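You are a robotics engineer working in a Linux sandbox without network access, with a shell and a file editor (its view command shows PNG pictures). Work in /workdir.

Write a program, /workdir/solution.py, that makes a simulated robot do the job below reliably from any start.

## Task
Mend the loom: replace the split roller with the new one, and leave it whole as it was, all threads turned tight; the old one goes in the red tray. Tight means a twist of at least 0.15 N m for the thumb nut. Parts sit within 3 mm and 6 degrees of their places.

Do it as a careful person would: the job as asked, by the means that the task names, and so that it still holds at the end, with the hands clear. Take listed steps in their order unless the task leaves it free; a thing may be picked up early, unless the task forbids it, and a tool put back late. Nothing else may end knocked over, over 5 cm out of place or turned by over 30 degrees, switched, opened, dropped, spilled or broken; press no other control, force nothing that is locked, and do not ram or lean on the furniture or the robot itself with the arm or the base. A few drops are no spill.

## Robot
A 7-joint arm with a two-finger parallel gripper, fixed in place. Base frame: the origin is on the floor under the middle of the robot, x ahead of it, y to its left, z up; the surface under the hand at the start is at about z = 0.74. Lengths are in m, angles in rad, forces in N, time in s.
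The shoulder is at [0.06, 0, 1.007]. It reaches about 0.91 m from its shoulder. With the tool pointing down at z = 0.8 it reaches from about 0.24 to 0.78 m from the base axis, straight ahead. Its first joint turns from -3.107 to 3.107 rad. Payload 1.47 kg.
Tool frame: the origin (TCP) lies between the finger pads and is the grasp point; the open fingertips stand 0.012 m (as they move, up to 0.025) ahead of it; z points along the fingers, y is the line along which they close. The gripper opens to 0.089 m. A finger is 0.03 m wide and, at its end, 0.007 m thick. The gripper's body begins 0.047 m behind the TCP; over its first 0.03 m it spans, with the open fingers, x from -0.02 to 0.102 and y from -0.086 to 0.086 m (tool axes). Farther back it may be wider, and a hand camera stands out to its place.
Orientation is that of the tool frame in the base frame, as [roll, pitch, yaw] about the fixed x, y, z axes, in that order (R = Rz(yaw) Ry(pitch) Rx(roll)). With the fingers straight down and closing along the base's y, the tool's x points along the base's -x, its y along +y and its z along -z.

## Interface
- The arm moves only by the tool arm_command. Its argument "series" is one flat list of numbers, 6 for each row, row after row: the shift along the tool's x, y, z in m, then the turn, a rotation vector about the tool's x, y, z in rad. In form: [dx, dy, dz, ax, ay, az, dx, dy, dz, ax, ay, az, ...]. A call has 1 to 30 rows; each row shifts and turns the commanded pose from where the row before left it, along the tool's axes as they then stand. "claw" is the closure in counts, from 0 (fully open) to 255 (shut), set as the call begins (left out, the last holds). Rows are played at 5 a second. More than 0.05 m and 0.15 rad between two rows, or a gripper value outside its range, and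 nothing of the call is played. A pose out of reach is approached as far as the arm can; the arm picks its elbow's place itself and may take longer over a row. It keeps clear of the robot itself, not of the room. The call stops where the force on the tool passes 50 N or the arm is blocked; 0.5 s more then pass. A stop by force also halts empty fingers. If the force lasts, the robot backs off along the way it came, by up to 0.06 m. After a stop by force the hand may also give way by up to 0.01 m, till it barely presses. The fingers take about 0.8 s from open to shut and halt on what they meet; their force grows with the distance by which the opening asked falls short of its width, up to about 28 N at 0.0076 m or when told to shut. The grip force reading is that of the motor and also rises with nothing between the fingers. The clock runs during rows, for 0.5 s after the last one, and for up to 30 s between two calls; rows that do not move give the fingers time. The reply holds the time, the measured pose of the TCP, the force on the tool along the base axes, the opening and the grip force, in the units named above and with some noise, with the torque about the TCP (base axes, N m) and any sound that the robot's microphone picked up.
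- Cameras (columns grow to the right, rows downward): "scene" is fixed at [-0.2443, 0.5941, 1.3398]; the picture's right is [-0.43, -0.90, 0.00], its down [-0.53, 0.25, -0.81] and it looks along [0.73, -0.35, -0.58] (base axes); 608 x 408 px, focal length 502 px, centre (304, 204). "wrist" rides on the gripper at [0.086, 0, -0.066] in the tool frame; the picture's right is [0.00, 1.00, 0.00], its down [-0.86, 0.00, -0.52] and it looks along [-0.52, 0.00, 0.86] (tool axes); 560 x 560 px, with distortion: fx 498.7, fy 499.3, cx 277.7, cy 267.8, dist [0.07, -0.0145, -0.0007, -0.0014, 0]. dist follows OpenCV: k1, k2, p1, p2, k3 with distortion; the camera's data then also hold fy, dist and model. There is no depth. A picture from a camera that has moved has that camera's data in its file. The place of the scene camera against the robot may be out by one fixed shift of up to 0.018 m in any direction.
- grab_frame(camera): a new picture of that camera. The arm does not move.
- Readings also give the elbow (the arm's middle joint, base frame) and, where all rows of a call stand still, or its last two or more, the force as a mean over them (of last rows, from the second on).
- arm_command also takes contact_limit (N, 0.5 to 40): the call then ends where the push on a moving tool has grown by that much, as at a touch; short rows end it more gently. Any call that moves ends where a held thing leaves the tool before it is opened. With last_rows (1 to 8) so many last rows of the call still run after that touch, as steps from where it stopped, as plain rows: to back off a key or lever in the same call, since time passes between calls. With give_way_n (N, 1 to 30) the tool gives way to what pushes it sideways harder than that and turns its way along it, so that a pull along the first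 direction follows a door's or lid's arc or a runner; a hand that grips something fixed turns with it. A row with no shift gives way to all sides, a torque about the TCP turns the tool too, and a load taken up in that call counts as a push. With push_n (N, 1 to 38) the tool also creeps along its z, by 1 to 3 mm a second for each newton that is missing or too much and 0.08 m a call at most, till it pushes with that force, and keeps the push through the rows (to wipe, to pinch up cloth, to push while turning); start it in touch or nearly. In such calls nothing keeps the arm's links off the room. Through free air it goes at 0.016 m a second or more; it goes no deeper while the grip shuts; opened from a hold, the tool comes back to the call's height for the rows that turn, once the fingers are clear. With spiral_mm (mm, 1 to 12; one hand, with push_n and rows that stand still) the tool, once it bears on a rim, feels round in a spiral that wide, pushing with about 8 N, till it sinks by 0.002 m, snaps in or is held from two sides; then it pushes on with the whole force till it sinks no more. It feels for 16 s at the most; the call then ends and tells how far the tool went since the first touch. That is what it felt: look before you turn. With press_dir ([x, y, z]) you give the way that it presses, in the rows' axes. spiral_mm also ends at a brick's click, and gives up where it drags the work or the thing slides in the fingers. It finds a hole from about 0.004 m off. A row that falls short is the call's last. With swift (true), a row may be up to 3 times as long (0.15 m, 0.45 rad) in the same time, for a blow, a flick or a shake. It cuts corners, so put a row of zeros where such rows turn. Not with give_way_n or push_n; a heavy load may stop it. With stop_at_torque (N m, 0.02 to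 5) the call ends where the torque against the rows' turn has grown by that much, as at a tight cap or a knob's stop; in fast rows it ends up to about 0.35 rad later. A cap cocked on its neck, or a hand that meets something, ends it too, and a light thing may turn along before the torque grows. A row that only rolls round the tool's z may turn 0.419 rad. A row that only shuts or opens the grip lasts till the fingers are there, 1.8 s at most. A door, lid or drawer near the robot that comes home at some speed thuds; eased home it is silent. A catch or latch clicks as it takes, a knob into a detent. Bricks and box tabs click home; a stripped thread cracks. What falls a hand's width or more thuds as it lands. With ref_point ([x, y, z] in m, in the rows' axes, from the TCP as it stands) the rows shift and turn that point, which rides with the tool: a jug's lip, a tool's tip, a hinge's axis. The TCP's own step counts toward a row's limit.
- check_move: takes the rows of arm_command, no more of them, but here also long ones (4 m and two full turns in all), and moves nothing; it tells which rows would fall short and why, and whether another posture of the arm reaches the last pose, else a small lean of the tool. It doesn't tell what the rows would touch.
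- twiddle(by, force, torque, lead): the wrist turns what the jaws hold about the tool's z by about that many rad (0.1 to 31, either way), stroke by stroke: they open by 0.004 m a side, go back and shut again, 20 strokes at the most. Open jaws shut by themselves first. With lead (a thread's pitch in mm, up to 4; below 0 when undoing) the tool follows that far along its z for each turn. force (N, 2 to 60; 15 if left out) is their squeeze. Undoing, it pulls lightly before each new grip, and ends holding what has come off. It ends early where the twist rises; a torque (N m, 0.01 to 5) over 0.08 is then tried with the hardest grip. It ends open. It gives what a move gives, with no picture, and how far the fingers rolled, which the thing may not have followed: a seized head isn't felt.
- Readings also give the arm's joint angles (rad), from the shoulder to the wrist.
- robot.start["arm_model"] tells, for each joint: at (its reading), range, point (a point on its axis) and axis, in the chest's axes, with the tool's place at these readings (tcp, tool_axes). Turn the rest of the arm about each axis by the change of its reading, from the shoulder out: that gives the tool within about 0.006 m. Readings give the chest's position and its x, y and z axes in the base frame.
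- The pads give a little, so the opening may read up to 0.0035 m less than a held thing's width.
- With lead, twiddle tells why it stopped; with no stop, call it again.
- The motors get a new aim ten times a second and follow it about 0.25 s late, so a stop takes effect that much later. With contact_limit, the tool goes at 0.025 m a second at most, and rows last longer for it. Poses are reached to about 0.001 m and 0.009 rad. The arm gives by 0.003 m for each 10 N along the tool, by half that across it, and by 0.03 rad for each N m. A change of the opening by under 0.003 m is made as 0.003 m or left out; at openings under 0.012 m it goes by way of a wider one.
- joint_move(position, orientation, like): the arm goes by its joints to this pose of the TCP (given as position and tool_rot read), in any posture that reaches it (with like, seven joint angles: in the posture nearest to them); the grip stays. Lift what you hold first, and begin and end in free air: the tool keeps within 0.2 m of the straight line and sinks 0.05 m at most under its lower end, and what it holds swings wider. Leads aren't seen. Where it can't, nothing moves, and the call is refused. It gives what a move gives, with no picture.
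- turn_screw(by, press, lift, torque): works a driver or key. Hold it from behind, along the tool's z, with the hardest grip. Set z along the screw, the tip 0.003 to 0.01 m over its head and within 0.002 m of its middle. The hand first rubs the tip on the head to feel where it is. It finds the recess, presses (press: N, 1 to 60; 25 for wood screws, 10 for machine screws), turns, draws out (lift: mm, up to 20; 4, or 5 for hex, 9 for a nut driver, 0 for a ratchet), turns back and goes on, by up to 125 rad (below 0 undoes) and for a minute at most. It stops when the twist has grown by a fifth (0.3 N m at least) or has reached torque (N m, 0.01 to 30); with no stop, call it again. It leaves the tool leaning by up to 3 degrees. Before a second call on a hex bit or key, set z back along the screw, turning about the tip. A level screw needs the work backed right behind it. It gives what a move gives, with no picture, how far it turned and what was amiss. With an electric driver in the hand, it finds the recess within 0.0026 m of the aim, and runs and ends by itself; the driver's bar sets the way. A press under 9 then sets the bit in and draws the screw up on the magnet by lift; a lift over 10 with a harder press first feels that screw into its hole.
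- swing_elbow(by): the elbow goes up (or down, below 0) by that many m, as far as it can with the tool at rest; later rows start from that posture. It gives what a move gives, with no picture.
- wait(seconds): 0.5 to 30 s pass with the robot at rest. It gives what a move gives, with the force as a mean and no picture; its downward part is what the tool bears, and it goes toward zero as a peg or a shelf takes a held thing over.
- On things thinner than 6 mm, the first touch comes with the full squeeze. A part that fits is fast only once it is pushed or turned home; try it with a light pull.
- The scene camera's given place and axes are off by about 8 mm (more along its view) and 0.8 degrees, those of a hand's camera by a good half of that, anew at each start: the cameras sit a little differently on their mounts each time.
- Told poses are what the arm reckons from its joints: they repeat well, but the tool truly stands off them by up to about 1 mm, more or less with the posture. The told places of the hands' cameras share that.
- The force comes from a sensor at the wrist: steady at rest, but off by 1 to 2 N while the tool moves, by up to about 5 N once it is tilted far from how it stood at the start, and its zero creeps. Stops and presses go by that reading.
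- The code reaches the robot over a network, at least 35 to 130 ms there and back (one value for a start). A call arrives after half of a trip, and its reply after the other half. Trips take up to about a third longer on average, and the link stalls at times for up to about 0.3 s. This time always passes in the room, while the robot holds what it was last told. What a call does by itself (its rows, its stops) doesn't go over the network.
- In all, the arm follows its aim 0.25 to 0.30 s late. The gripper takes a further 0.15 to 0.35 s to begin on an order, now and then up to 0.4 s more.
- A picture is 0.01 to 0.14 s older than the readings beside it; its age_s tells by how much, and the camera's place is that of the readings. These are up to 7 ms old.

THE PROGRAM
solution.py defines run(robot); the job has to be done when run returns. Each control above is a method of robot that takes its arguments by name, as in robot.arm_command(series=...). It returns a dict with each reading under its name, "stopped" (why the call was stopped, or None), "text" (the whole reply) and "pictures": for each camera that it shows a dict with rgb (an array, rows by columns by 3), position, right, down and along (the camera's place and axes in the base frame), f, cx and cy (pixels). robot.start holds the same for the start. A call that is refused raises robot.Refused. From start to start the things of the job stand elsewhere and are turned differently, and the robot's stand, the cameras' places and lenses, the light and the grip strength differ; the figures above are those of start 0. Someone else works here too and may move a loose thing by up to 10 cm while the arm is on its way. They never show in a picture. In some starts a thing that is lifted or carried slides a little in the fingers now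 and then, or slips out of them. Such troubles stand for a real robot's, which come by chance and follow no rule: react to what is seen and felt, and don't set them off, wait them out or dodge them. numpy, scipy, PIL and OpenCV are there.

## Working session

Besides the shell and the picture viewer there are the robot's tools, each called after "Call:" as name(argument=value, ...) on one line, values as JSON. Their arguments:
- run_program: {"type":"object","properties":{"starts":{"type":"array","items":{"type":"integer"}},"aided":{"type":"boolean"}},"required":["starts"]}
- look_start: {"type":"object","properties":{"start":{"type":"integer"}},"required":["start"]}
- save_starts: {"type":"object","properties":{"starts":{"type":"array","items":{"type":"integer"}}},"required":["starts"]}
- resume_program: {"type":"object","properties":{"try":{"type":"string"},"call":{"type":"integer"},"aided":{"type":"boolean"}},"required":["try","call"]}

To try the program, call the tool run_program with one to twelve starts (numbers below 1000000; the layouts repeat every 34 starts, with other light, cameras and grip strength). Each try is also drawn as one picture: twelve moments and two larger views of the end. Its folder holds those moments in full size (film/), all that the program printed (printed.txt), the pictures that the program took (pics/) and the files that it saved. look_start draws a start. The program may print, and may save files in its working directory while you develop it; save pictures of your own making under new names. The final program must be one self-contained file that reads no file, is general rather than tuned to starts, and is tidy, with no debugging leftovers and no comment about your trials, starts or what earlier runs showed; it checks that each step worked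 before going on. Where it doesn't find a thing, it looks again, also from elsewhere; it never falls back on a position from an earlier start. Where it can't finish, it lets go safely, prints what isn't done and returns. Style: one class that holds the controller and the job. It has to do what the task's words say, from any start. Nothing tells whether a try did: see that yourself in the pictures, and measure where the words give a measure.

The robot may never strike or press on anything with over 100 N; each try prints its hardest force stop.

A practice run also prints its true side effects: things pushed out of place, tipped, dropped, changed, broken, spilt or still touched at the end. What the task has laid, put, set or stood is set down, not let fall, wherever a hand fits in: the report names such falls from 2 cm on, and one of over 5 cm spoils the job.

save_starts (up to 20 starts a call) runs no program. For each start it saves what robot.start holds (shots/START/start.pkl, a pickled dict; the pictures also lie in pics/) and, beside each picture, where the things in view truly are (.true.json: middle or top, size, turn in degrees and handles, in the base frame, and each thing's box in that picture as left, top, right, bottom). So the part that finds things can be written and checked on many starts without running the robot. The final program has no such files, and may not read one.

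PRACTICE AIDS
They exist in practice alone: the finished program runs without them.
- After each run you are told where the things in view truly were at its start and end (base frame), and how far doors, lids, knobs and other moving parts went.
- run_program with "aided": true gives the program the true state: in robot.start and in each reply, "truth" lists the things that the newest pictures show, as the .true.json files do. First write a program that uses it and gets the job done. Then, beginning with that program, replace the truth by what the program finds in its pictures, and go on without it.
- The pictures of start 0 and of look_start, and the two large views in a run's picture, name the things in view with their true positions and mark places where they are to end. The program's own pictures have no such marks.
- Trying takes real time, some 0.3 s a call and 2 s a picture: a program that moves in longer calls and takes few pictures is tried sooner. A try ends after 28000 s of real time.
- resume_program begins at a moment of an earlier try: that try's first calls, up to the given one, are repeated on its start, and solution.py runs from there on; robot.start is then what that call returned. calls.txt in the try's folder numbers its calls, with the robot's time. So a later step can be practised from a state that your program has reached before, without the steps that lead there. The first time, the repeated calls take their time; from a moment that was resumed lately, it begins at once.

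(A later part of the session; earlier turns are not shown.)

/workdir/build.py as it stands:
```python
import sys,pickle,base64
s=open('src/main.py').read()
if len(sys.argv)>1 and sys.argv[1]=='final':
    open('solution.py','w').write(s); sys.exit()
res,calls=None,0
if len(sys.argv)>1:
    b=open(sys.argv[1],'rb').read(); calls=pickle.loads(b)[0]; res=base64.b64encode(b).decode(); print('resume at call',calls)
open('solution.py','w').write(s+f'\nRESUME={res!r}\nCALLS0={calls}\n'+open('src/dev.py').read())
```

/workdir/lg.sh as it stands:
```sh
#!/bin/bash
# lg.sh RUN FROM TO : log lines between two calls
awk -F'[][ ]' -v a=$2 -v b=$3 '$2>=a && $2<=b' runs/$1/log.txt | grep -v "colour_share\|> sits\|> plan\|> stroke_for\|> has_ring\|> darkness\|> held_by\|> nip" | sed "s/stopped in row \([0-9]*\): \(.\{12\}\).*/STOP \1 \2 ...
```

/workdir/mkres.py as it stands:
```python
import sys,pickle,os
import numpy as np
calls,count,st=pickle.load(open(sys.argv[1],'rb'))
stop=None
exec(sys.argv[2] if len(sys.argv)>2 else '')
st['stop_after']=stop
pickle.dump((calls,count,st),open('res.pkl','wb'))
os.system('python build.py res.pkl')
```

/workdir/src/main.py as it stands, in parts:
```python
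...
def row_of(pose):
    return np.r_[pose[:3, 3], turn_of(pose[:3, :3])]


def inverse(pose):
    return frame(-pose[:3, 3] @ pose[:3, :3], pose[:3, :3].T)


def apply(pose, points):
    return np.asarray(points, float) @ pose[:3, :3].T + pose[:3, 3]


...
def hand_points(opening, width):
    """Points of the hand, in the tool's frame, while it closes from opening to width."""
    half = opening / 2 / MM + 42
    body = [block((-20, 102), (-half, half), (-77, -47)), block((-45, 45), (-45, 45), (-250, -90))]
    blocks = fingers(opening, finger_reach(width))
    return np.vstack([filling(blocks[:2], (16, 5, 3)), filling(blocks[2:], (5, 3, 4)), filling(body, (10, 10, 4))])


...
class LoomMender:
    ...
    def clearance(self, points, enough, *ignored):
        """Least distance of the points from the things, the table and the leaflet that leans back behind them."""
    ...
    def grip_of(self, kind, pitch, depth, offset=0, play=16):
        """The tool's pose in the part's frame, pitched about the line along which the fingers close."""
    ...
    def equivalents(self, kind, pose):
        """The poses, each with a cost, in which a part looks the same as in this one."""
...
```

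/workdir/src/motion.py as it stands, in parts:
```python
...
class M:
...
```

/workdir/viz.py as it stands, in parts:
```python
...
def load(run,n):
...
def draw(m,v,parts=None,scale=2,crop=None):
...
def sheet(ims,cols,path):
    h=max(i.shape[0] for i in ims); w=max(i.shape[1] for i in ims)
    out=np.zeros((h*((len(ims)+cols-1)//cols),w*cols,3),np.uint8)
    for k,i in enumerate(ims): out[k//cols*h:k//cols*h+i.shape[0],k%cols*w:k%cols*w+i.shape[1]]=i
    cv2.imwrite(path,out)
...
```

```bash
cd /workdir && ./lg.sh 035_start136 277 350 190; ls runs/035_start136 | head -30
```

```text
[277 594s] . 4 [552.1 274.9 885.6] F [-0.7, 1.2, 0.2] T 0.0 w 0.0275 q7 -0.361 
[277 594s] ! inject split roller at [146. -0.4 119. ]
[278 596s] . 1 {'claw': 152} [552.4 273.5 885.5] F [-0.37, 0.7, 0.17] T 0.0 w 0.0364 q7 -0.363 
[279 597s] . 1 {'claw': 255} [552.4 273.5 885.4] F [-0.33, 0.66, 0.3] T 0.0 w 0.0 q7 -0.363 
[279 597s] ! set_down the split roller slipped out of the fingers
[279 597s] > stand_clear
[280 598s] . 1 [552.4 273.5 885.4] F [-0.32, 0.66, 0.3] T 0.0 w 0.0 q7 -0.363 
[280 598s] > relocate split roller
[281 600s] . 6 {'claw': 0} [536.7 294.9 920.6] F [-0.17, 0.7, 0.3] T -0.02 w 0.0887 q7 -0.063 
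[282 600s] snap 58
[282 600s] fit [58] frame 5 0.58 moved [ 0.1 0.1 0. 0. 0. -0.3] err [ 0.1 0.1 -0.2]
[282 600s] fit [58] roller 1 0.21 moved [ 0. 1.2 -0.1 -2.1 -0. -2.6] err [-73. 59.3 26.2]
[282 600s] = sits False
[282 600s] > find split roller
[283 602s] . 6 {'claw': 0} [ 516.8 253.2 1013.3] F [-0.13, 0.82, 0.49] T -0.04 w 0.0887 q7 0.08 
[284 602s] snap 59
[284 602s] recognise [59] split roller ('at', array([607.5, 235.1, 766.2]), 'tilt', 0.0, 'err', array([-0.5, 0.1, 0.2])) cpu 6.7
[284 602s] > examine split roller
[285 613s] . 18 {'claw': 0} [628.4 184.8 933.8] F [-0.3, 0.7, 0.3] T 0.0 w 0.0887 q7 1.323 
[286 613s] snap 60
[287 618s] . 25 {'claw': 0} [586.8 285.6 934. ] F [-0.42, 0.53, 0.37] T 0.0 w 0.0887 q7 -1.468 
[288 618s] snap 61
[289 623s] . 18 {'claw': 0} [570.6 219.3 938. ] F [0.08, 1.1, 0.28] T -0.04 w 0.0887 q7 -0.026 
[290 623s] snap 62
[290 623s] recognise [60, 61, 62] split roller ('at', array([607.7, 234.9, 764.8]), 'tilt', 0.1, 'err', array([-0.3, -0.1, -1.2])) cpu 11.0
[290 623s] = examine True
[290 623s] > examine tray
[291 635s] . 5 {'claw': 0} [604.7 165.4 943.7] F [0.2, 0.91, 0.5] T -0.07 w 0.0887 q7 -0.019 
[292 635s] snap 63
[292 635s] recognise [63] tray ('at', array([643.4, 177.1, 751.3]), 'tilt', 0.0, 'err', array([-0.6, 0.1, -0.7])) cpu 2.0
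[292 635s] = examine True
[292 635s] > pick split roller
[292 635s] plan 0.0 [ 0. 0. 15.7 0. 0. 0. ] 0.044 spin 4.0 cpu 1.6
[292 635s] > take split roller
[293 642s] . 13 {'claw': 129} [603.7 238.2 840.5] F [-0.23, 0.63, 0.27] T 0.0 w 0.0439 q7 -0.407 
[294 642s] snap 64
[294 642s] fit [64] roller 1 0.65 moved [-0.3 -0.2 1.5 -5.6 -0. -1.9] err [ 0.1 -0.1 0.3]
[295 643s] . 2 [605.4 236.9 807.6] F [-0.5, 0.6, 0.6] T 0.0 w 0.0439 q7 -0.407 
[296 646s] . 9 {'cl': 3.0} [607.2 236. 782.2] F [-0.4, 0.5, 0.5] T 0.0 w 0.0439 q7 -0.41 
[297 651s] . 1 {'claw': 255} [607.1 235.9 782.6] F [-0.91, 0.98, 1.94] T -0.02 w 0.0304 q7 -0.415 
[298 652s] . 3 {'cl': 5} [607.6 235.4 789.3] F [-0.4, 0.9, -1.2] T -0.01 w 0.0304 q7 -0.417 
[298 652s] > set_down
[299 656s] . 14 [643.1 176.9 814.8] F [0.03, 0.68, -1.37] T 0.0 w 0.0304 q7 -0.553 
[300 656s] snap 65
[300 656s] in hand vs aim [-1.2 0.2 0.2 11.3 -0. 1.2] roller err [0.8 0.1 0. ]
[301 659s] . 9 {'cl': 3.0} [644. 176.3 790.9] F [-0.5, 0.5, -1.0] T 0.0 w 0.0304 q7 -0.552 
[302 662s] . 16 {'cl': 3.0} [645.1 176.8 783.9] F [0.3, 0.8, 1.3] T 0.01 w 0.0301 q7 -0.548 ['STOP 10 the force on
[303 663s] . 9 {'cl': 3.0} [644.5 177.1 783.6] F [-0.9, 1.0, 1.6] T 0.03 w 0.0304 q7 -0.543 ['STOP 4 the force on
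[303 663s] > let_go
[304 664s] . 1 {'claw': 129} [644.3 176.2 783.6] F [-0.43, 0.86, 0.85] T 0.0 w 0.0432 q7 -0.545 
[305 666s] . 6 [644.9 177.1 843.9] F [-0.5, 0.76, 0.48] T 0.0 w 0.0432 q7 -0.534 
[306 666s] snap 66
[306 666s] fit [66] roller 1 0.6 moved [-0.6 1.6 -0.4 0.2 0. -0.3] err [1.1 0.7 2.9]
[306 666s] > examine tray
[307 669s] . 13 {'claw': 0} [605. 165.2 943.5] F [0.33, 1.25, 0.58] T -0.09 w 0.0887 q7 -0.035 
[308 669s] snap 67
[308 669s] recognise [67] tray ('at', array([676. , 120.8, 751.3]), 'tilt', 0.0, 'err', array([-0. , 0.8, -0.7])) cpu 2.0
[308 669s] = examine True
[309 669s] snap 68
[309 669s] fit [68] roller 1 0.79 moved [-0.3 -1.2 -0.1 0. -0. -0.5] err [-0. 0. 2.9]
[309 669s] > stand_clear
[310 669s] swing_elbow None [605.1 165.3 943.5] Q[ 0.5 0.1 -0.2 2.3 0. 0.3 -0. ] 3.1000000000000227 time_s: 672.5 | position: [0.6051, 0.1653, 0.9435] | tool_rot: [3.14, -0.545, 0.297] | wri
[311 673s] . 1 [605.1 165.2 943.5] F [0.23, 1.29, 0.33] T -0.08 w 0.0887 q7 -0.035 
[312 673s] swing_elbow None [605.1 165.3 943.5] Q[ 0.5 0.1 -0.2 2.3 0. 0.3 -0. ] 0.900000000000091 time_s: 674.2 | position: [0.6051, 0.1653, 0.9435] | tool_rot: [3.14, -0.545, 0.297] | wris
[312 673s] > examine tray
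[313 676s] . 5 {'claw': 0} [636.2 112.4 944. ] F [0.17, 1.04, 0.24] T -0.09 w 0.0887 q7 -0.065 
[314 676s] snap 69
[314 676s] recognise [69] tray ('at', array([676. , 120.4, 751.3]), 'tilt', 0.0, 'err', array([ 0. , 0.4, -0.7])) cpu 2.2
[314 676s] = examine True
[314 676s] > pick split roller
[314 676s] plan 0.0 [ 0. 0. 15.7 0. 0. 0. ] 0.044 spin 0.0 cpu 0.2
[314 676s] > take split roller
[315 682s] . 14 {'claw': 129} [642.7 178.7 844.5] F [-0.22, 0.75, 0.25] T 0.0 w 0.0436 q7 -0.527 
[316 682s] snap 70
[316 682s] fit [70] roller 1 0.59 moved [ 0.2 2. 0.4 -0.3 0. 0.7] err [1.5 1.3 3.3]
[317 683s] . 2 [644.2 179. 810. ] F [-0.3, 0.8, 0.6] T 0.0 w 0.0436 q7 -0.545 
[318 685s] . 9 {'cl': 3.0} [644.3 179.5 784.7] F [-0.4, 0.7, 0.6] T -0.01 w 0.0436 q7 -0.546 
[319 691s] . 1 {'claw': 255} [644.5 179.7 784.9] F [-0.31, 0.74, 0.63] T 0.02 w 0.0304 q7 -0.541 
[320 692s] . 3 {'cl': 5} [644.5 179.3 792.9] F [-0.3, 0.7, -1.0] T 0.0 w 0.0304 q7 -0.543 
[320 692s] > set_down
[321 695s] . 14 [675.6 120.8 814.2] F [-0.11, 0.67, -1.37] T 0.0 w 0.0304 q7 -0.642 
[322 695s] snap 71
[322 695s] in hand vs aim [-1.2 -2.1 -3.6 15.7 -0. 0.5] roller err [0.5 0.6 0.4]
[323 698s] . 7 {'cl': 3.0} [678.6 121.3 794.5] F [-0.3, 0.7, -0.9] T 0.01 w 0.0304 q7 -0.634 
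[324 701s] . 15 {'cl': 3.0} [679.8 121.6 785.4] F [-0.5, 0.6, 1.4] T 0.0 w 0.0304 q7 -0.635 ['STOP 11 the force on
[325 702s] . 8 {'cl': 3.0} [679. 121.7 785.4] F [0.5, 0.6, 1.5] T -0.03 w 0.0304 q7 -0.635 ['STOP 4 the force on
[325 702s] > let_go
[326 704s] . 1 {'claw': 129} [678.6 121.7 784.9] F [-0.14, 0.66, 0.75] T 0.0 w 0.0436 q7 -0.628 
[327 706s] . 6 [679.2 122. 845.6] F [-0.31, 0.72, 0.36] T 0.0 w 0.0436 q7 -0.623 
[328 706s] snap 72
[328 706s] fit [72] roller 1 0.54 moved [-1.2 1.3 -1.6 1.2 0. 1.3] err [1.1 0.2 1.7]
[328 706s] > examine tray
[329 709s] . 14 {'claw': 0} [636.3 113. 944. ] F [0.1, 1.14, 0.34] T -0.07 w 0.0887 q7 -0.063 
[330 709s] snap 73
[330 709s] recognise [73] tray ('at', array([705.3, 65.6, 751.3]), 'tilt', 0.0, 'err', array([-2.7, 0.6, 5.3])) cpu 1.9
[330 709s] = examine True
[331 709s] snap 74
[331 709s] fit [74] roller 1 0.76 moved [-0.4 -0.9 -0.1 -0.2 0. 1.7] err [ 0.2 -0.2 1.6]
[331 709s] > stand_clear
[332 709s] swing_elbow None [636.3 113. 943.9] Q[ 0.4 0.1 -0.2 2.2 0.1 0.3 -0.1] 3.099999999999909 time_s: 712.3 | position: [0.6363, 0.113, 0.9439] | tool_rot: [-3.141, -0.543, 0.194] | wri
[333 713s] . 1 [636.3 113. 943.9] F [0.17, 1.2, 0.1] T -0.08 w 0.0887 q7 -0.063 
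[334 713s] swing_elbow None [636.3 113. 943.9] Q[ 0.4 0.1 -0.2 2.2 0.1 0.3 -0.1] 1.0 time_s: 714.0 | position: [0.6363, 0.113, 0.9439] | tool_rot: [-3.141, -0.543, 0.194] | wrist_force: [0.2
[334 713s] > examine tray
[335 715s] . 4 {'claw': 0} [664.5 61.3 944.1] F [0.36, 1.18, 0.45] T -0.08 w 0.0887 q7 -0.093 
[336 715s] snap 75
[336 715s] recognise [75] tray ('at', array([709.1, 65.7, 751.3]), 'tilt', 0.0, 'err', array([1.1, 0.7, 5.3])) cpu 2.1
[336 715s] = examine True
[336 715s] > pick split roller
[336 715s] plan 0.0 [ 0. 0. 15.7 0. 0. 0. ] 0.044 spin 4.0 cpu 0.2
[336 715s] > take split roller
[337 721s] . 14 {'claw': 129} [671.5 124.7 843. ] F [-0.06, 0.81, 0.4] T -0.01 w 0.0439 q7 -0.571 
[338 721s] snap 76
[338 721s] fit [76] roller 1 0.66 moved [ 0.2 0.8 -1.1 4.5 -0. -0.5] err [0.9 0.3 0.6]
[339 722s] . 2 [673.9 124.1 806.5] F [-0.6, 1.0, 0.4] T -0.01 w 0.0439 q7 -0.571 
[340 725s] . 9 {'cl': 3.0} [675.1 123. 782.1] F [-0.3, 0.9, 0.6] T -0.01 w 0.0439 q7 -0.588 
[341 730s] . 1 {'claw': 255} [675.3 122.6 782.2] F [-0.5, 1.02, 0.79] T 0.0 w 0.0304 q7 -0.59 
[342 731s] . 3 {'cl': 5} [675.1 122.9 789.5] F [-0.4, 0.8, -1.2] T 0.0 w 0.0304 q7 -0.59 
[342 731s] > set_down
[343 735s] . 14 [709.3 65.4 814.7] F [-0.16, 0.92, -1.39] T 0.0 w 0.0304 q7 -0.759 
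[344 735s] snap 77
[344 735s] in hand vs aim [-1.2 -1. -0.9 10.2 0. -0.1] roller err [ 0.5 -0.2 0.2]
[345 738s] . 8 {'cl': 3.0} [710.5 65.4 791.1] F [-0.2, 0.9, -1.2] T -0.01 w 0.0304 q7 -0.754 
[346 741s] . 15 {'cl': 3.0} [711.8 65.6 773.9] F [0.1, 0.7, -0.7] T 0.01 w 0.0304 q7 -0.756 
[346 741s] ! set_down the split roller did not come to rest where it should
[346 741s] > stand_clear
[347 742s] . 1 [711.1 65.4 783.6] F [-0.4, 0.7, -1.4] T 0.0 w 0.0304 q7 -0.754 
[348 742s] swing_elbow None [711.1 65.5 783.5] Q[ 0.2 0.8 -0.1 1.3 0.1 1. -0.8] 0.8999999999999773 time_s: 743.1 | position: [0.7111, 0.0655, 0.7835] | tool_rot: [3.141, 0.007, 0.815] | wris
[348 742s] > set_down
[348 742s] ! set_down the split roller cannot be put in place as it is held
[348 742s] ! stand_clear the split roller cannot be put in place as it is held
[348 742s] > stand_clear
[349 744s] . 1 [710.3 65.4 793.7] F [-0.4, 0.8, -1.1] T 0.0 w 0.0304 q7 -0.752 
[350 744s] swing_elbow None [710.6 65.5 793.7] Q[ 0.2 0.8 -0.1 1.3 0.1 1. -0.8] 0.8999999999999773 time_s: 744.8 | position: [0.7106, 0.0655, 0.7937] | tool_rot: [3.141, 0.007, 0.815] | wris
[350 744s] > set_down
[350 744s] ! set_down the split roller cannot be put in place as it is held
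[350 744s] ! stand_clear the split roller cannot be put in place as it is held
[350 744s] > stand_clear
calls.txt
film
film.png
log.txt
pics
printed.txt
solution.py
state1.pkl
state2.pkl
state3.pkl
state4.pkl
state5.pkl
v001.pkl
v002.pkl
v003.pkl
v004.pkl
v005.pkl
v006.pkl
v007.pkl
v008.pkl
v009.pkl
v010.pkl
v011.pkl
v012.pkl
v013.pkl
v014.pkl
v015.pkl
v016.pkl
v017.pkl
v018.pkl
```

```bash
cd /workdir && ./lg.sh 035_start133 259 410 170 | grep -v " \. \|snap\|swing_elbow\|examine\|fit \[" | head -70; echo; ./lg.sh 035_start135 263 312 170 | grep -v " \. \|snap\|swing_elbow\|examine" | head -40
```

```text
[259 566s] ! set_down the split roller slipped out of the fingers
[259 566s] > stand_clear
[260 567s] > relocate split roller
[262 568s] = sits False
[262 568s] > find split roller
[264 570s] recognise [58] split roller ('at', array([658.8, 236.7, 767.5]), 'tilt', 0.1, 'err', array([-0.2, 1.7, 1.5])) cpu 6.0
[270 591s] recognise [59, 60, 61] split roller ('at', array([659.1, 236.3, 766.2]), 'tilt', 0.2, 'err', array([0.1, 1.3, 0.2])) cpu 10.5
[272 603s] recognise [62] tray ('at', array([714.2, 178.7, 752. ]), 'tilt', 0.0, 'err', array([ 0.2, 1.7, -0. ])) cpu 2.2
[272 603s] > pick split roller
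[272 603s] plan 1.5 [ 0. 0. 18.7 0. 0. 0. ] 0.036000000000000004 spin 0.0 cpu 0.7
[272 603s] > take split roller
[277 614s] ! take the fingers met something on their way to the split roller
[277 614s] ! pick the fingers met something on their way to the split roller
[277 614s] > stand_clear
[277 614s] > let_go
[280 618s] > relocate split roller
[282 620s] = sits False
[282 620s] > find split roller
[284 622s] recognise [65] split roller ('at', array([658.6, 236.7, 767.6]), 'tilt', 0.0, 'err', array([-0.4, 1.7, 1.6])) cpu 6.4
[290 643s] recognise [66, 67, 68] split roller ('at', array([659.2, 236.2, 766.2]), 'tilt', 0.2, 'err', array([0.2, 1.2, 0.2])) cpu 10.7
[292 655s] recognise [69] tray ('at', array([714.3, 178.7, 752. ]), 'tilt', 0.0, 'err', array([-0.7, 1.7, 0. ])) cpu 2.5
[292 655s] > pick split roller
[292 655s] plan 1.5 [ 0. 0. 18.7 0. 0. 0. ] 0.036000000000000004 spin 0.0 cpu 1.2
[292 655s] > take split roller
[297 670s] ! take the fingers met something on their way to the split roller
[297 670s] ! pick the fingers met something on their way to the split roller
[297 670s] > stand_clear
[297 670s] > let_go
[300 673s] > relocate split roller
[302 679s] = sits False
[302 679s] > find split roller
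[304 681s] recognise [72] split roller ('at', array([658.5, 236.5, 767.5]), 'tilt', 0.2, 'err', array([-0.5, 1.5, 1.5])) cpu 6.7
[310 702s] recognise [73, 74, 75] split roller ('at', array([659.2, 236.4, 765.9]), 'tilt', 0.1, 'err', array([ 0.2, 1.4, -0.1])) cpu 10.9
[312 714s] recognise [76] tray ('at', array([714.5, 178.8, 752. ]), 'tilt', 0.0, 'err', array([-0.5, 1.8, 0. ])) cpu 2.1
[312 714s] > pick split roller
[312 714s] plan 2.5 [ 0. 16. 18.7 0. 0. 0. ] 0.036000000000000004 spin 0.0 cpu 1.4
[312 714s] > take split roller
[317 726s] ! take the fingers met something on their way to the split roller
[317 726s] ! pick the fingers met something on their way to the split roller
[317 726s] > stand_clear
[317 726s] > let_go
[320 730s] > relocate split roller
[322 734s] = sits False
[322 734s] > find split roller
[324 736s] recognise [79] split roller ('at', array([658.6, 236.6, 767.5]), 'tilt', 0.1, 'err', array([-0.4, 1.6, 1.5])) cpu 7.0
[330 757s] recognise [80, 81, 82] split roller ('at', array([659.1, 236.4, 766.5]), 'tilt', 0.2, 'err', array([0.1, 1.4, 0.5])) cpu 11.2
[332 770s] recognise [83] tray ('at', array([714.8, 178.6, 752. ]), 'tilt', 0.0, 'err', array([-0.2, 1.6, 0. ])) cpu 2.3
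[332 770s] > pick split roller
[332 770s] plan 2.5 [ 0. -16. 18.7 0. 0. 0. ] 0.036000000000000004 spin 0.0 cpu 1.1
[332 770s] > take split roller
[337 781s] ! take the fingers met something on their way to the split roller
[337 781s] ! pick the fingers met something on their way to the split roller
[337 781s] > stand_clear
[337 781s] > let_go
[340 785s] > relocate split roller
[342 787s] = sits False
[342 787s] > find split roller
[344 789s] recognise [86] split roller ('at', array([658.5, 236.6, 767.5]), 'tilt', 0.1, 'err', array([-0.5, 1.6, 1.5])) cpu 6.3
[350 810s] recognise [87, 88, 89] split roller ('at', array([659.3, 236.3, 766.3]), 'tilt', 0.2, 'err', array([0.3, 1.3, 0.3])) cpu 10.7
[352 822s] recognise [90] tray ('at', array([714.8, 179. , 752. ]), 'tilt', 0.0, 'err', array([-0.2, 2. , 0. ])) cpu 2.1
[352 822s] > pick split roller
[352 822s] plan 2.5 [ 0. -16. 18.7 0. 0. 0. ] 0.036000000000000004 spin 0.0 cpu 1.9
[352 822s] > take split roller
[357 837s] ! take the fingers met something on their way to the split roller
[357 837s] ! pick the fingers met something on their way to the split roller
[357 837s] > stand_clear
[357 837s] > let_go
[360 840s] > relocate split roller
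[362 846s] = sits False
[362 846s] > find split roller

[263 515s] ! set_down the split roller slipped out of the fingers
[263 515s] > stand_clear
[264 516s] > relocate split roller
[266 518s] fit [54] frame 5 0.58 moved [0.4 0.1 0. 0. 0. 0.4] err [ 0.5 -0.9 -0.9]
[266 518s] fit [54] roller 1 0.18 moved [-0.2 1.4 -0.3 -3. -0. -3.7] err [-90.3 96. 21.3]
[266 518s] = sits False
[266 518s] > find split roller
[268 520s] recognise [55] split roller ('at', array([626.3, 194. , 768.5]), 'tilt', 1.0, 'err', array([ 0.3, -1. , -1.5])) cpu 6.1
[274 541s] recognise [56, 57, 58] split roller ('at', array([626.3, 194.1, 768.8]), 'tilt', 0.1, 'err', array([ 0.3, -0.9, -1.2])) cpu 9.8
[276 552s] recognise [59] tray ('at', array([644. , 176.2, 750.6]), 'tilt', 0.0, 'err', array([ 0. , -0.8, -1.4])) cpu 1.9
[276 552s] plan 1.67 [ 0. 0. 20.7 0. 0. 0. ] 0.044 spin -20.0 cpu 6.0
[276 552s] > pick split roller
[276 552s] plan 1.67 [ 0. 0. 20.7 0. 0. 0. ] 0.044 spin -20.0 cpu 6.4
[276 552s] > take split roller
[278 569s] fit [60] roller 1 0.69 moved [ 0.7 -0.3 0.2 -4.5 -0. -7.2] err [ 0.1 -0.2 -1.1]
[280 572s] ! take the fingers met something on their way to the split roller
[280 572s] ! pick the fingers met something on their way to the split roller
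[280 572s] > stand_clear
[280 572s] > let_go
[283 577s] > relocate split roller
[284 579s] LAG [-1. 0.3 -1. 5.1 -0.8 -2.3]
[285 579s] fit [61] frame 5 0.6 moved [-0. -0. 0. 0. 0. 0.4] err [ 0.5 -0.9 -0.8]
[285 579s] fit [61] roller 1 0.17 moved [-0.2 1.1 -0.4 -1.4 0. -2.3] err [-93.4 136.8 21.3]
[285 579s] = sits False
[285 579s] > find split roller
[287 581s] recognise [62] split roller ('at', array([629.2, 153.2, 769.5]), 'tilt', 0.5, 'err', array([ 0.2, -0.8, -0.5])) cpu 6.5
[293 602s] recognise [63, 64, 65] split roller ('at', array([629. , 152.8, 768.5]), 'tilt', 0.2, 'err', array([ 0. , -1.2, -1.5])) cpu 11.6
[295 615s] recognise [66] tray ('at', array([644.1, 175.6, 750.7]), 'tilt', 0.0, 'err', array([ 0.1, -0.4, -1.3])) cpu 2.1
[295 615s] plan 0.0 [ 0. 0. 15.7 0. 0. 0. ] 0.044 spin 0.0 cpu 0.2
[295 615s] > pick split roller
[295 615s] plan 0.0 [ 0. 0. 15.7 0. 0. 0. ] 0.044 spin 0.0 cpu 0.2
[295 615s] > take split roller
[297 621s] fit [67] roller 1 0.66 moved [ 0. -0.6 0.4 -6.1 -0. -0.8] err [ 0.1 -0.6 -1.1]
[301 628s] > set_down
[303 631s] in hand vs aim [ 0. 0.3 -0.7 18.1 -0. 2.3] roller err [ 1. -0.5 -1. ]
[306 638s] > let_go
[309 641s] fit [69] roller 1 0.67 moved [ 0.6 -0.7 0.5 5.2 0. -6.3] err [ 0. -0.3 -0.8]
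[311 644s] recognise [70] tray ('at', array([644.3, 175.7, 750.7]), 'tilt', 0.0, 'err', array([ 0.3, -0.3, -1.3])) cpu 2.1
[312 644s] fit [71] roller 1 0.8 moved [ 0.6 0. 0.2 -0.9 0. 2.7] err [ 0.5 -0.7 -0.6]
[312 644s] STEP 6 put_in new roller
```

```bash
cd /workdir && ./lg.sh 035_start132 176 230 170 | grep -v " \. \|swing_elbow\|examine" | head -24; echo; cat > wid.py <<'E'
import glob,re,collections,numpy as np
W=collections.defaultdict(list)
for f in sorted(glob.glob('runs/03[0-5]_*/log.txt')):
    kind=None
    for l in open(f):
        m=re.search(r'> (take|unscrew|tighten) (.*)',l)
        if m: kind=m.group(1)+' '+m.group(2).strip()
        if "{'claw': 255}" in l and kind:
            W[kind].append(float(re.search(r' w ([\d.]+)',l).group(1))*1000)
for k,v in W.items():
    v=np.array(v); v=v[v>3]; print(k,len(v),np.percentile(v,[0,1,10,50,90,99,100]).round(1))
E
python wid.py
```

```text
[176 329s] ! set_down the spring bar slipped out of the fingers
[176 329s] > stand_clear
[177 330s] > relocate spring bar
[179 332s] snap 36
[179 332s] fit [36] frame 6 0.51 moved [-0.1 -0. 0. 0. 0. 0.5] err [ 0.4 1.1 -0.1]
[179 332s] fit [36] bar 1 0.25 moved [ 3.5 1.3 0.9 -37.6 -0. 2.8] err [ 83.7 -85.5 44.2]
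[179 332s] = sits False
[179 332s] > find spring bar
[181 334s] snap 37
[181 334s] recognise [37] spring bar ('at', array([437.7, 540.1, 787.5]), 'tilt', 179.4, 'err', array([ 0.8, 1. , -0.5])) cpu 10.3
[183 348s] snap 38
[185 354s] snap 39
[187 358s] snap 40
[187 358s] recognise [38, 39, 40] spring bar ('at', array([437.6, 540. , 788.1]), 'tilt', 179.8, 'err', array([0.6, 1. , 0.1])) cpu 32.4
[187 358s] > lay_aside spring bar
[188 358s] > take spring bar
[188 358s] ! take there is no way to grip the spring bar
[188 358s] ! lay_aside there is no way to grip the spring bar
[188 358s] > stand_clear
[191 391s] > relocate spring bar
[193 394s] snap 41
[193 394s] fit [41] frame 6 0.57 moved [-0. -0.4 0. 0. 0. 0.2] err [ 0.1 0.8 -0.1]
[193 394s] fit [41] bar 1 0.24 moved [ 3.5 1.1 -0.5 -33.1 0. 3.5] err [ 83.2 -85.9 42.9]
[193 394s] = sits False

unscrew thumb nut 749 [23.9 23.9 24.  25.5 25.7 26.  26.1]
take spring bar 180 [15.8 15.8 15.9 16.  16.1 16.1 16.1]
take split roller 48 [27.5 27.5 27.5 27.6 28.  30.6 30.8]
take new roller 46 [27.5 27.5 27.5 27.6 28.  28.2 28.2]
take thumb nut 155 [23.5 23.9 23.9 25.5 25.6 25.7 26. ]
tighten thumb nut 649 [23.9 23.9 24.  25.5 25.6 25.7 26. ]
```

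```bash
cd /workdir && ls runs/035_start135 | grep -v "^v\|state"; cat runs/035_start135/printed.txt; cat rep.py | head -30; ./lg.sh 035_start135 295 312 170; ./lg.sh 035_start133 272 280 190
```

```text
calls.txt
film
film.png
log.txt
pics
printed.txt
solution.py
Trying again: the spring bar slipped out of the fingers.
Trying again: the spring bar slipped out of the fingers.
Trying again: the split roller slipped out of the fingers.
Trying again: the fingers met something on their way to the split roller.
Trying again: the new roller slipped out of the fingers.
Trying again: the spring bar slipped out of the fingers.
Trying again: the thumb nut slipped out of the fingers.
Trying again: the thumb nut slipped out of the fingers.
The loom is mended.
import sys,re,glob
for run in sorted(sum([glob.glob('runs/'+a) for a in sys.argv[1:]],[])):
    L=open(run+'/log.txt').read().split('\n'); out=[]; step=0; pecks=None
    for l in L:
        c=l[1:].split(' ')[0]
        if 'STEP' in l: step=l.split('STEP')[1].split()[0]
        if ' > insert' in l: pecks=0
        if pecks is not None and re.search(r"\. (2[01]|[2-9]\d) \{'contact_limit': 3.0\}.*stopped in row (\d\d|[5-9])",l): pecks+=1
        if pecks is not None and (' > let_go' in l or 'stop_at_torque' in l or ' ! ' in l):
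            if pecks>1: out.append(f's{step}@{c} pecks {pecks}')
            pecks=None
        if ' ! ' in l:
            t=l.split(' ! ')[1].split(' ',1)[1]
            if not out or not out[-1].endswith(f'@{c} {t}'): out.append(f's{step}@{c} {t}')
    lag=[l for l in L if 'LAG' in l]
    print(run[5:],'| '.join(out),f'[lags {len(lag)}]')
[295 615s] snap 66
[295 615s] recognise [66] tray ('at', array([644.1, 175.6, 750.7]), 'tilt', 0.0, 'err', array([ 0.1, -0.4, -1.3])) cpu 2.1
[295 615s] = examine True
[295 615s] plan 0.0 [ 0. 0. 15.7 0. 0. 0. ] 0.044 spin 0.0 cpu 0.2
[295 615s] > pick split roller
[295 615s] plan 0.0 [ 0. 0. 15.7 0. 0. 0. ] 0.044 spin 0.0 cpu 0.2
[295 615s] > take split roller
[296 621s] . 17 {'claw': 129} [628.9 152.7 843.9] F [-0.7, 0.1, -0.71] T 0.0 w 0.0437 q7 -1.044 
[297 621s] snap 67
[297 621s] fit [67] roller 1 0.66 moved [ 0. -0.6 0.4 -6.1 -0. -0.8] err [ 0.1 -0.6 -1.1]
[298 622s] . 2 [628.7 153.6 809.7] F [-0.7, 0.0, 0.1] T 0.0 w 0.0437 q7 -1.03 
[299 625s] . 9 {'cl': 3.0} [628.5 153.1 784.8] F [-0.6, 0.2, -0.2] T 0.0 w 0.0437 q7 -1.021 
[300 626s] . 1 {'claw': 255} [628.5 153.1 784.7] F [-0.75, 0.26, -0.16] T 0.0 w 0.0277 q7 -1.021 
[301 628s] . 3 {'cl': 5} [628.4 153. 793.2] F [-0.8, 0.4, -0.4] T 0.0 w 0.0277 q7 -1.023 
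[301 628s] > set_down
[302 631s] . 16 [643.6 174.9 814.3] F [-0.58, 0.0, -1.34] T 0.0 w 0.0277 q7 -0.415 
[303 631s] snap 68
[303 631s] in hand vs aim [ 0. 0.3 -0.7 18.1 -0. 2.3] roller err [ 1. -0.5 -1. ]
[304 634s] . 8 {'cl': 3.0} [643.6 175.3 790.8] F [-0.8, 0.1, -0.9] T 0.01 w 0.0277 q7 -0.4 
[305 636s] . 16 {'cl': 3.0} [643.7 175.6 785.5] F [-1.4, 0.0, -0.3] T 0.01 w 0.0277 q7 -0.4 ['STOP 7 the force on
[306 638s] . 11 {'cl': 3.0} [644.6 175.7 785.6] F [-1.4, 0.0, 0.8] T 0.01 w 0.0277 q7 -0.4 ['STOP 4 the force on
[306 638s] > let_go
[307 639s] . 1 {'claw': 129} [643.3 174.8 785.4] F [-1.07, 0.0, -0.06] T 0.0 w 0.0445 q7 -0.4 
[308 641s] . 6 [644.5 176.3 845.3] F [-1.02, 0.05, -0.05] T 0.0 w 0.0445 q7 -0.41 
[309 641s] snap 69
[309 641s] fit [69] roller 1 0.67 moved [ 0.6 -0.7 0.5 5.2 0. -6.3] err [ 0. -0.3 -0.8]
[309 641s] > examine tray
[310 644s] . 13 {'claw': 0} [606.6 163.1 940.8] F [-1.3, -0.1, -0.4] T -0.03 w 0.0889 q7 0.026 
[311 644s] snap 70
[311 644s] recognise [70] tray ('at', array([644.3, 175.7, 750.7]), 'tilt', 0.0, 'err', array([ 0.3, -0.3, -1.3])) cpu 2.1
[311 644s] = examine True
[312 644s] snap 71
[312 644s] fit [71] roller 1 0.8 moved [ 0.6 0. 0.2 -0.9 0. 2.7] err [ 0.5 -0.7 -0.6]
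[312 644s] STEP 6 put_in new roller
[312 644s] > pick new roller
[312 644s] plan 0.0 [ 0. 0. 15.7 0. 0. 0. ] 0.044 spin 0.0 cpu 0.2
[312 644s] > take new roller
[272 603s] snap 62
[272 603s] recognise [62] tray ('at', array([714.2, 178.7, 752. ]), 'tilt', 0.0, 'err', array([ 0.2, 1.7, -0. ])) cpu 2.2
[272 603s] = examine True
[272 603s] > pick split roller
[272 603s] plan 1.5 [ 0. 0. 18.7 0. 0. 0. ] 0.036000000000000004 spin 0.0 cpu 0.7
[272 603s] > take split roller
[273 609s] . 13 {'claw': 152} [659.5 236.7 845.1] F [-0.12, -0.23, -0.42] T 0.0 w 0.0356 q7 -0.382 
[274 609s] snap 63
[274 609s] fit [63] roller 1 0.62 moved [ 0.3 -0.7 0.6 -5.7 -0. -2.7] err [0.4 1.9 0.8]
[275 610s] . 2 [658.9 236.6 810.9] F [-0.3, -0.3, 0.0] T 0.01 w 0.0356 q7 -0.384 
[276 613s] . 9 {'cl': 3.0} [659.2 236.8 790.9] F [-0.4, -0.2, 0.3] T -0.01 w 0.0356 q7 -0.382 ['STOP 9 the force on
[277 614s] . 2 {'cl': 3.0} [659.6 237. 790.8] F [-0.1, -0.2, 0.1] T 0.02 w 0.0356 q7 -0.379 ['STOP 2 the force on
[277 614s] ! take the fingers met something on their way to the split roller
[277 614s] ! pick the fingers met something on their way to the split roller
[277 614s] > stand_clear
[277 614s] > let_go
[278 615s] . 1 {'claw': 152} [659.4 236.9 790.9] F [-0.1, -0.16, -0.12] T 0.01 w 0.0356 q7 -0.379 
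[279 617s] . 6 [659.5 237.1 851.1] F [-0.33, -0.2, -0.12] T 0.01 w 0.0356 q7 -0.382 
[280 618s] . 2 [658.9 236.6 882.3] F [-0.2, -0.2, -0.5] T 0.0 w 0.0356 q7 -0.384 
[280 618s] > relocate split roller
```

```bash
cd /workdir && for r in runs/03[2-5]_*; do echo "== $r"; awk '/STEP 5/,/STEP 6/' $r/log.txt | grep "inject\|recognise \[[0-9]*, .*split\|recognise.*tray\|> set_down\|> take\| ! " | grep -v "! pick" | sed 's/array//g; s/, .err.*//' | cut -c1-110 | head -9; done 2>&1 | head -150
```

```text
== runs/032_start112
== runs/033_start124
[339 819s]  ! joint_move joint_move None
[342 830s]     recognise [70] tray ('at', ([713.5, 248. , 751.8]), 'tilt', 0.0
[342 830s]  > take split roller
[348 844s]  > set_down
[349 846s]  ! inject split roller at [226.1  -1.5 118.5]
[351 849s]  ! set_down the split roller slipped out of the fingers
[354 852s]  ! joint_move joint_move None
[368 890s]     recognise [74, 75, 76] split roller ('at', ([629.5, 324.2, 765.6]), 'tilt', 0.1
[370 905s]     recognise [77] tray ('at', ([713.3, 248. , 751.8]), 'tilt', 0.0
== runs/033_start125
[176 383s]     recognise [39] tray ('at', ([644.8, 247. , 751.7]), 'tilt', 0.0
[176 383s]  > take split roller
[182 396s]  > set_down
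[183 399s]  ! inject split roller at [278.5  -7.1 118.9]
[185 402s]  ! set_down the split roller slipped out of the fingers
[196 430s]     recognise [43, 44, 45] split roller ('at', ([645.8, 246.9, 769.9]), 'tilt', 0.2
[198 445s]     recognise [46] tray ('at', ([644.7, 247.1, 751.8]), 'tilt', 0.0
== runs/033_start126
== runs/033_start127
[191 396s]     recognise [41] tray ('at', ([644. , 178.8, 752.8]), 'tilt', 0.0
[191 396s]  > take split roller
[197 410s]  > set_down
[198 412s]  ! inject split roller at [227.1  -4.1 118.9]
[200 415s]  ! set_down the split roller slipped out of the fingers
[211 442s]     recognise [45, 46, 47] split roller ('at', ([565.3, 259. , 767.1]), 'tilt', 0.1
[213 458s]     recognise [48] tray ('at', ([644.1, 178.7, 752.8]), 'tilt', 0.0
[213 458s]  > take split roller
[219 481s]  > set_down
== runs/033_start128
[183 400s]     recognise [40] tray ('at', ([643.7, 247.3, 751.7]), 'tilt', 0.0
[183 400s]  > take split roller
[189 414s]  > set_down
[190 416s]  ! inject split roller at [119.9  -0.7 119.2]
[192 418s]  ! set_down the split roller slipped out of the fingers
[197 423s]     recognise [43] tray ('at', ([643.6, 247.5, 751.7]), 'tilt', 0.0
[197 423s]  > take split roller
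[203 438s]  > set_down
[213 455s]     recognise [47] tray ('at', ([643.7, 247.3, 751.7]), 'tilt', 0.0
== runs/033_start129
[199 452s]     recognise [44] tray ('at', ([573.3, 247.8, 752.3]), 'tilt', 0.0
[199 452s]  > take split roller
[205 467s]  > set_down
[206 468s]  ! inject split roller at [119.3   0.3 119. ]
[208 471s]  ! set_down the split roller slipped out of the fingers
[214 477s]     recognise [47] tray ('at', ([573.4, 247.4, 752.3]), 'tilt', 0.0
[214 477s]  > take split roller
[220 491s]  > set_down
[230 508s]     recognise [51] tray ('at', ([573.4, 247.7, 752.3]), 'tilt', 0.0
== runs/033_start130
[196 435s]     recognise [41] tray ('at', ([573.7, 247.3, 751.5]), 'tilt', 0.0
[196 435s]  > take split roller
[202 449s]  > set_down
[203 452s]  ! inject split roller at [251.6  -3.3 118.9]
[205 454s]  ! set_down the split roller slipped out of the fingers
[216 483s]     recognise [45, 46, 47] split roller ('at', ([555.2, 264.6, 769.9]), 'tilt', 0.2
[218 499s]     recognise [48] tray ('at', ([573.5, 247.5, 751.5]), 'tilt', 0.0
== runs/033_start131
== runs/034_start129
== runs/035_start125
[223 460s]     recognise [48] tray ('at', ([645. , 247.1, 751.8]), 'tilt', 0.0
[223 460s]  > take split roller
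[229 474s]  > set_down
[230 476s]  ! inject split roller at [225.2  -4.3 118.5]
[232 479s]  ! set_down the split roller slipped out of the fingers
[243 504s]     recognise [52, 53, 54] split roller ('at', ([562.1, 328.2, 766.1]), 'tilt', 0.1
[245 516s]     recognise [55] tray ('at', ([644.9, 247. , 751.8]), 'tilt', 0.0
[245 516s]  > take split roller
[251 535s]  > set_down
== runs/035_start126
[238 494s]     recognise [50] tray ('at', ([677.9, 213.2, 751.4]), 'tilt', 0.0
[238 494s]  > take split roller
[244 508s]  > set_down
[245 511s]  ! inject split roller at [253.9  -1.5 118.8]
[247 513s]  ! set_down the split roller slipped out of the fingers
[258 540s]     recognise [54, 55, 56] split roller ('at', ([658.7, 232.2, 769.7]), 'tilt', 0.2
[260 552s]     recognise [57] tray ('at', ([677.9, 213. , 751.4]), 'tilt', 0.0
[260 552s]  > take split roller
[266 575s]  > set_down
== runs/035_start131
[316 615s]     recognise [63] tray ('at', ([786.4, 177.7, 752.4]), 'tilt', 0.0
[316 615s]  > take split roller
[322 630s]  > set_down
[323 632s]  ! inject split roller at [171.9  -2.3 118.5]
[325 634s]  ! set_down the split roller slipped out of the fingers
[338 661s]     recognise [67, 68, 69] split roller ('at', ([718.8, 252.6, 767. ]), 'tilt', 0.3
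[340 673s]     recognise [70] tray ('at', ([786.6, 177.7, 752.4]), 'tilt', 0.0
[340 673s]  > take split roller
[346 688s]  > set_down
== runs/035_start132
== runs/035_start133
[250 548s]     recognise [55] tray ('at', ([713.9, 178.6, 751.9]), 'tilt', 0.0
[250 548s]  > take split roller
[256 561s]  > set_down
[257 563s]  ! inject split roller at [199.4  -2.9 118.6]
[259 566s]  ! set_down the split roller slipped out of the fingers
[270 591s]     recognise [59, 60, 61] split roller ('at', ([659.1, 236.3, 766.2]), 'tilt', 0.2
[272 603s]     recognise [62] tray ('at', ([714.2, 178.7, 752. ]), 'tilt', 0.0
[272 603s]  > take split roller
[277 614s]  ! take the fingers met something on their way to the split roller
== runs/035_start134
[179 388s]     recognise [39] tray ('at', ([643.3, 106.2, 751.6]), 'tilt', 0.0
[179 388s]  > take split roller
[185 403s]  > set_down
[186 404s]  ! inject split roller at [146.9  -0.9 119. ]
[188 407s]  ! set_down the split roller slipped out of the fingers
[199 434s]     recognise [43, 44, 45] split roller ('at', ([551.7, 203.1, 818.5]), 'tilt', 0.1
[201 446s]     recognise [46] tray ('at', ([643.3, 106.1, 751.6]), 'tilt', 0.0
[201 446s]  > take split roller
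[207 458s]  > set_down
== runs/035_start135
[254 497s]     recognise [52] tray ('at', ([643.9, 176.2, 750.6]), 'tilt', 0.0
[254 497s]  > take split roller
[260 510s]  > set_down
[261 513s]  ! inject split roller at [251.7  -1.9 118.8]
[263 515s]  ! set_down the split roller slipped out of the fingers
[274 541s]     recognise [56, 57, 58] split roller ('at', ([626.3, 194.1, 768.8]), 'tilt', 0.1
[276 552s]     recognise [59] tray ('at', ([644. , 176.2, 750.6]), 'tilt', 0.0
[276 552s]  > take split roller
[280 572s]  ! take the fingers met something on their way to the split roller
== runs/035_start136
[266 570s]  ! joint_move joint_move None
[268 578s]     recognise [56] tray ('at', ([643.4, 177.2, 751.3]), 'tilt', 0.0
[268 578s]  > take split roller
[276 593s]  > set_down
[277 594s]  ! inject split roller at [146.   -0.4 119. ]
[279 597s]  ! set_down the split roller slipped out of the fingers
[290 623s]     recognise [60, 61, 62] split roller ('at', ([607.7, 234.9, 764.8]), 'tilt', 0.1
[292 635s]     recognise [63] tray ('at', ([643.4, 177.1, 751.3]), 'tilt', 0.0
[292 635s]  > take split roller
```

```bash
cd /workdir && python mkres.py runs/035_start135/state6.pkl "stop=5" && tail -3 runs/035_start135/calls.txt && sed -n 310,314p runs/035_start135/calls.txt | cut -c1-150
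```

```text
resume at call 312
638 1289.9 s grab_frame
639 1292.2 s arm_command
640 1292.2 s grab_frame
310 644.0 s arm_command
311 644.1 s grab_frame
312 646.3 s grab_frame
313 651.9 s arm_command
314 651.9 s grab_frame
```

Call:
resume_program(try="035_start135", call=312, aided=true)

```text
start 135: the program ran to its end; ended at 646 s after 0 calls; force stops 0; side effects: loom roller split was dropped, not set down; picture: runs/036_start135/film.png
truly, at the start (base frame, m): roller middle [0.364, 0.463, 0.793], turned 45.0 degrees; spring bar middle [0.383, 0.445, 0.823], turned -45.0 degrees; roller middle [0.224, 0.578, 0.766], turned -108.0 degrees; spring bar middle [0.515, 0.312, 0.823], turned -45.0 degrees; thumb nut middle [0.344, 0.406, 0.834], turned -45.0 degrees; thumb nut middle [0.421, 0.484, 0.834], turned -45.0 degrees; thumb nut middle [0.477, 0.273, 0.834], turned -45.0 degrees; thumb nut middle [0.554, 0.351, 0.834], turned -45.0 degrees; split roller middle [0.534, 0.293, 0.793], turned 45.0 degrees; scrap tray top [0.643, 0.177, 0.756], turned -45.0 degrees; loom frame middle [0.449, 0.378, 0.793], turned -45.0 degrees; green project board middle [0.438, 0.339, 0.748], turned -45.0 degrees; leaflet middle [0.737, 0.511, 0.873], turned -51.0 degrees; red tray middle [0.643, 0.177, 0.763], turned -45.0 degrees
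truly, at the end (base frame, m): roller middle [0.366, 0.461, 0.793], turned 45.0 degrees; spring bar middle [0.384, 0.443, 0.823], turned -45.0 degrees; spring bar middle [0.325, 0.31, 0.761], turned 45.0 degrees; thumb nut middle [0.423, 0.481, 0.834], turned -45.0 degrees; thumb nut middle [0.423, 0.211, 0.76], turned -6.0 degrees; thumb nut middle [0.468, 0.168, 0.76], turned 52.0 degrees; split roller middle [0.644, 0.175, 0.77], turned 45.0 degrees; scrap tray top [0.644, 0.176, 0.756], turned -45.0 degrees; red tray middle [0.644, 0.176, 0.763], turned -45.0 degrees; green project board middle [0.438, 0.339, 0.748], turned -45.0 degrees; loom frame middle [0.45, 0.376, 0.793], turned -45.0 degrees; leaflet middle [0.737, 0.511, 0.873], turned -51.0 degrees
The loom is mended.
```

```bash
cd /workdir && cat > t14.py <<'E'
from viz import *
m,v=load('035_start133',63)
print([ (t['name'],t.get('centre'),t.get('size'),t.get('turn')) for t in v.truth if 'tray' in t['name'] or 'split' in t['name']])
print(M.row_of(M.inverse(m.tray.pose)@m.old.pose))
g=m.grip_of('roller',0,6,0,8)
for c,p in m.equivalents('roller',m.old.pose):
    if c==0:
        tool=p@g.pose; print(tool[:3,3]*1000, m.clearance(M.apply(tool,M.hand_points(g.opening,.028)),.03,m.old)*1000)
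m2,v2=load('035_start133',61)
m3,v3=load('035_start132',40)
m4,v4=load('035_start132',37)
sheet([draw(m,v,scale=1),draw(m2,v2,scale=1),draw(m3,v3,scale=1),draw(m4,v4,scale=1)],2,'o.png')
E
python t14.py
```

```text
[('split roller', [0.659, 0.235, 0.766], [0.128, 0.028, 0.028], None), ('scrap tray', None, [0.094, 0.164], None), ('red tray', [0.714, 0.177, 0.763], [0.1, 0.17, 0.022], None)]
[ 0.08 -0.    0.01  0.   -0.    0.01]
[659.15 236.34 784.91] 4.553838306470978
[659.15 236.34 784.91] 4.553838306470978
```

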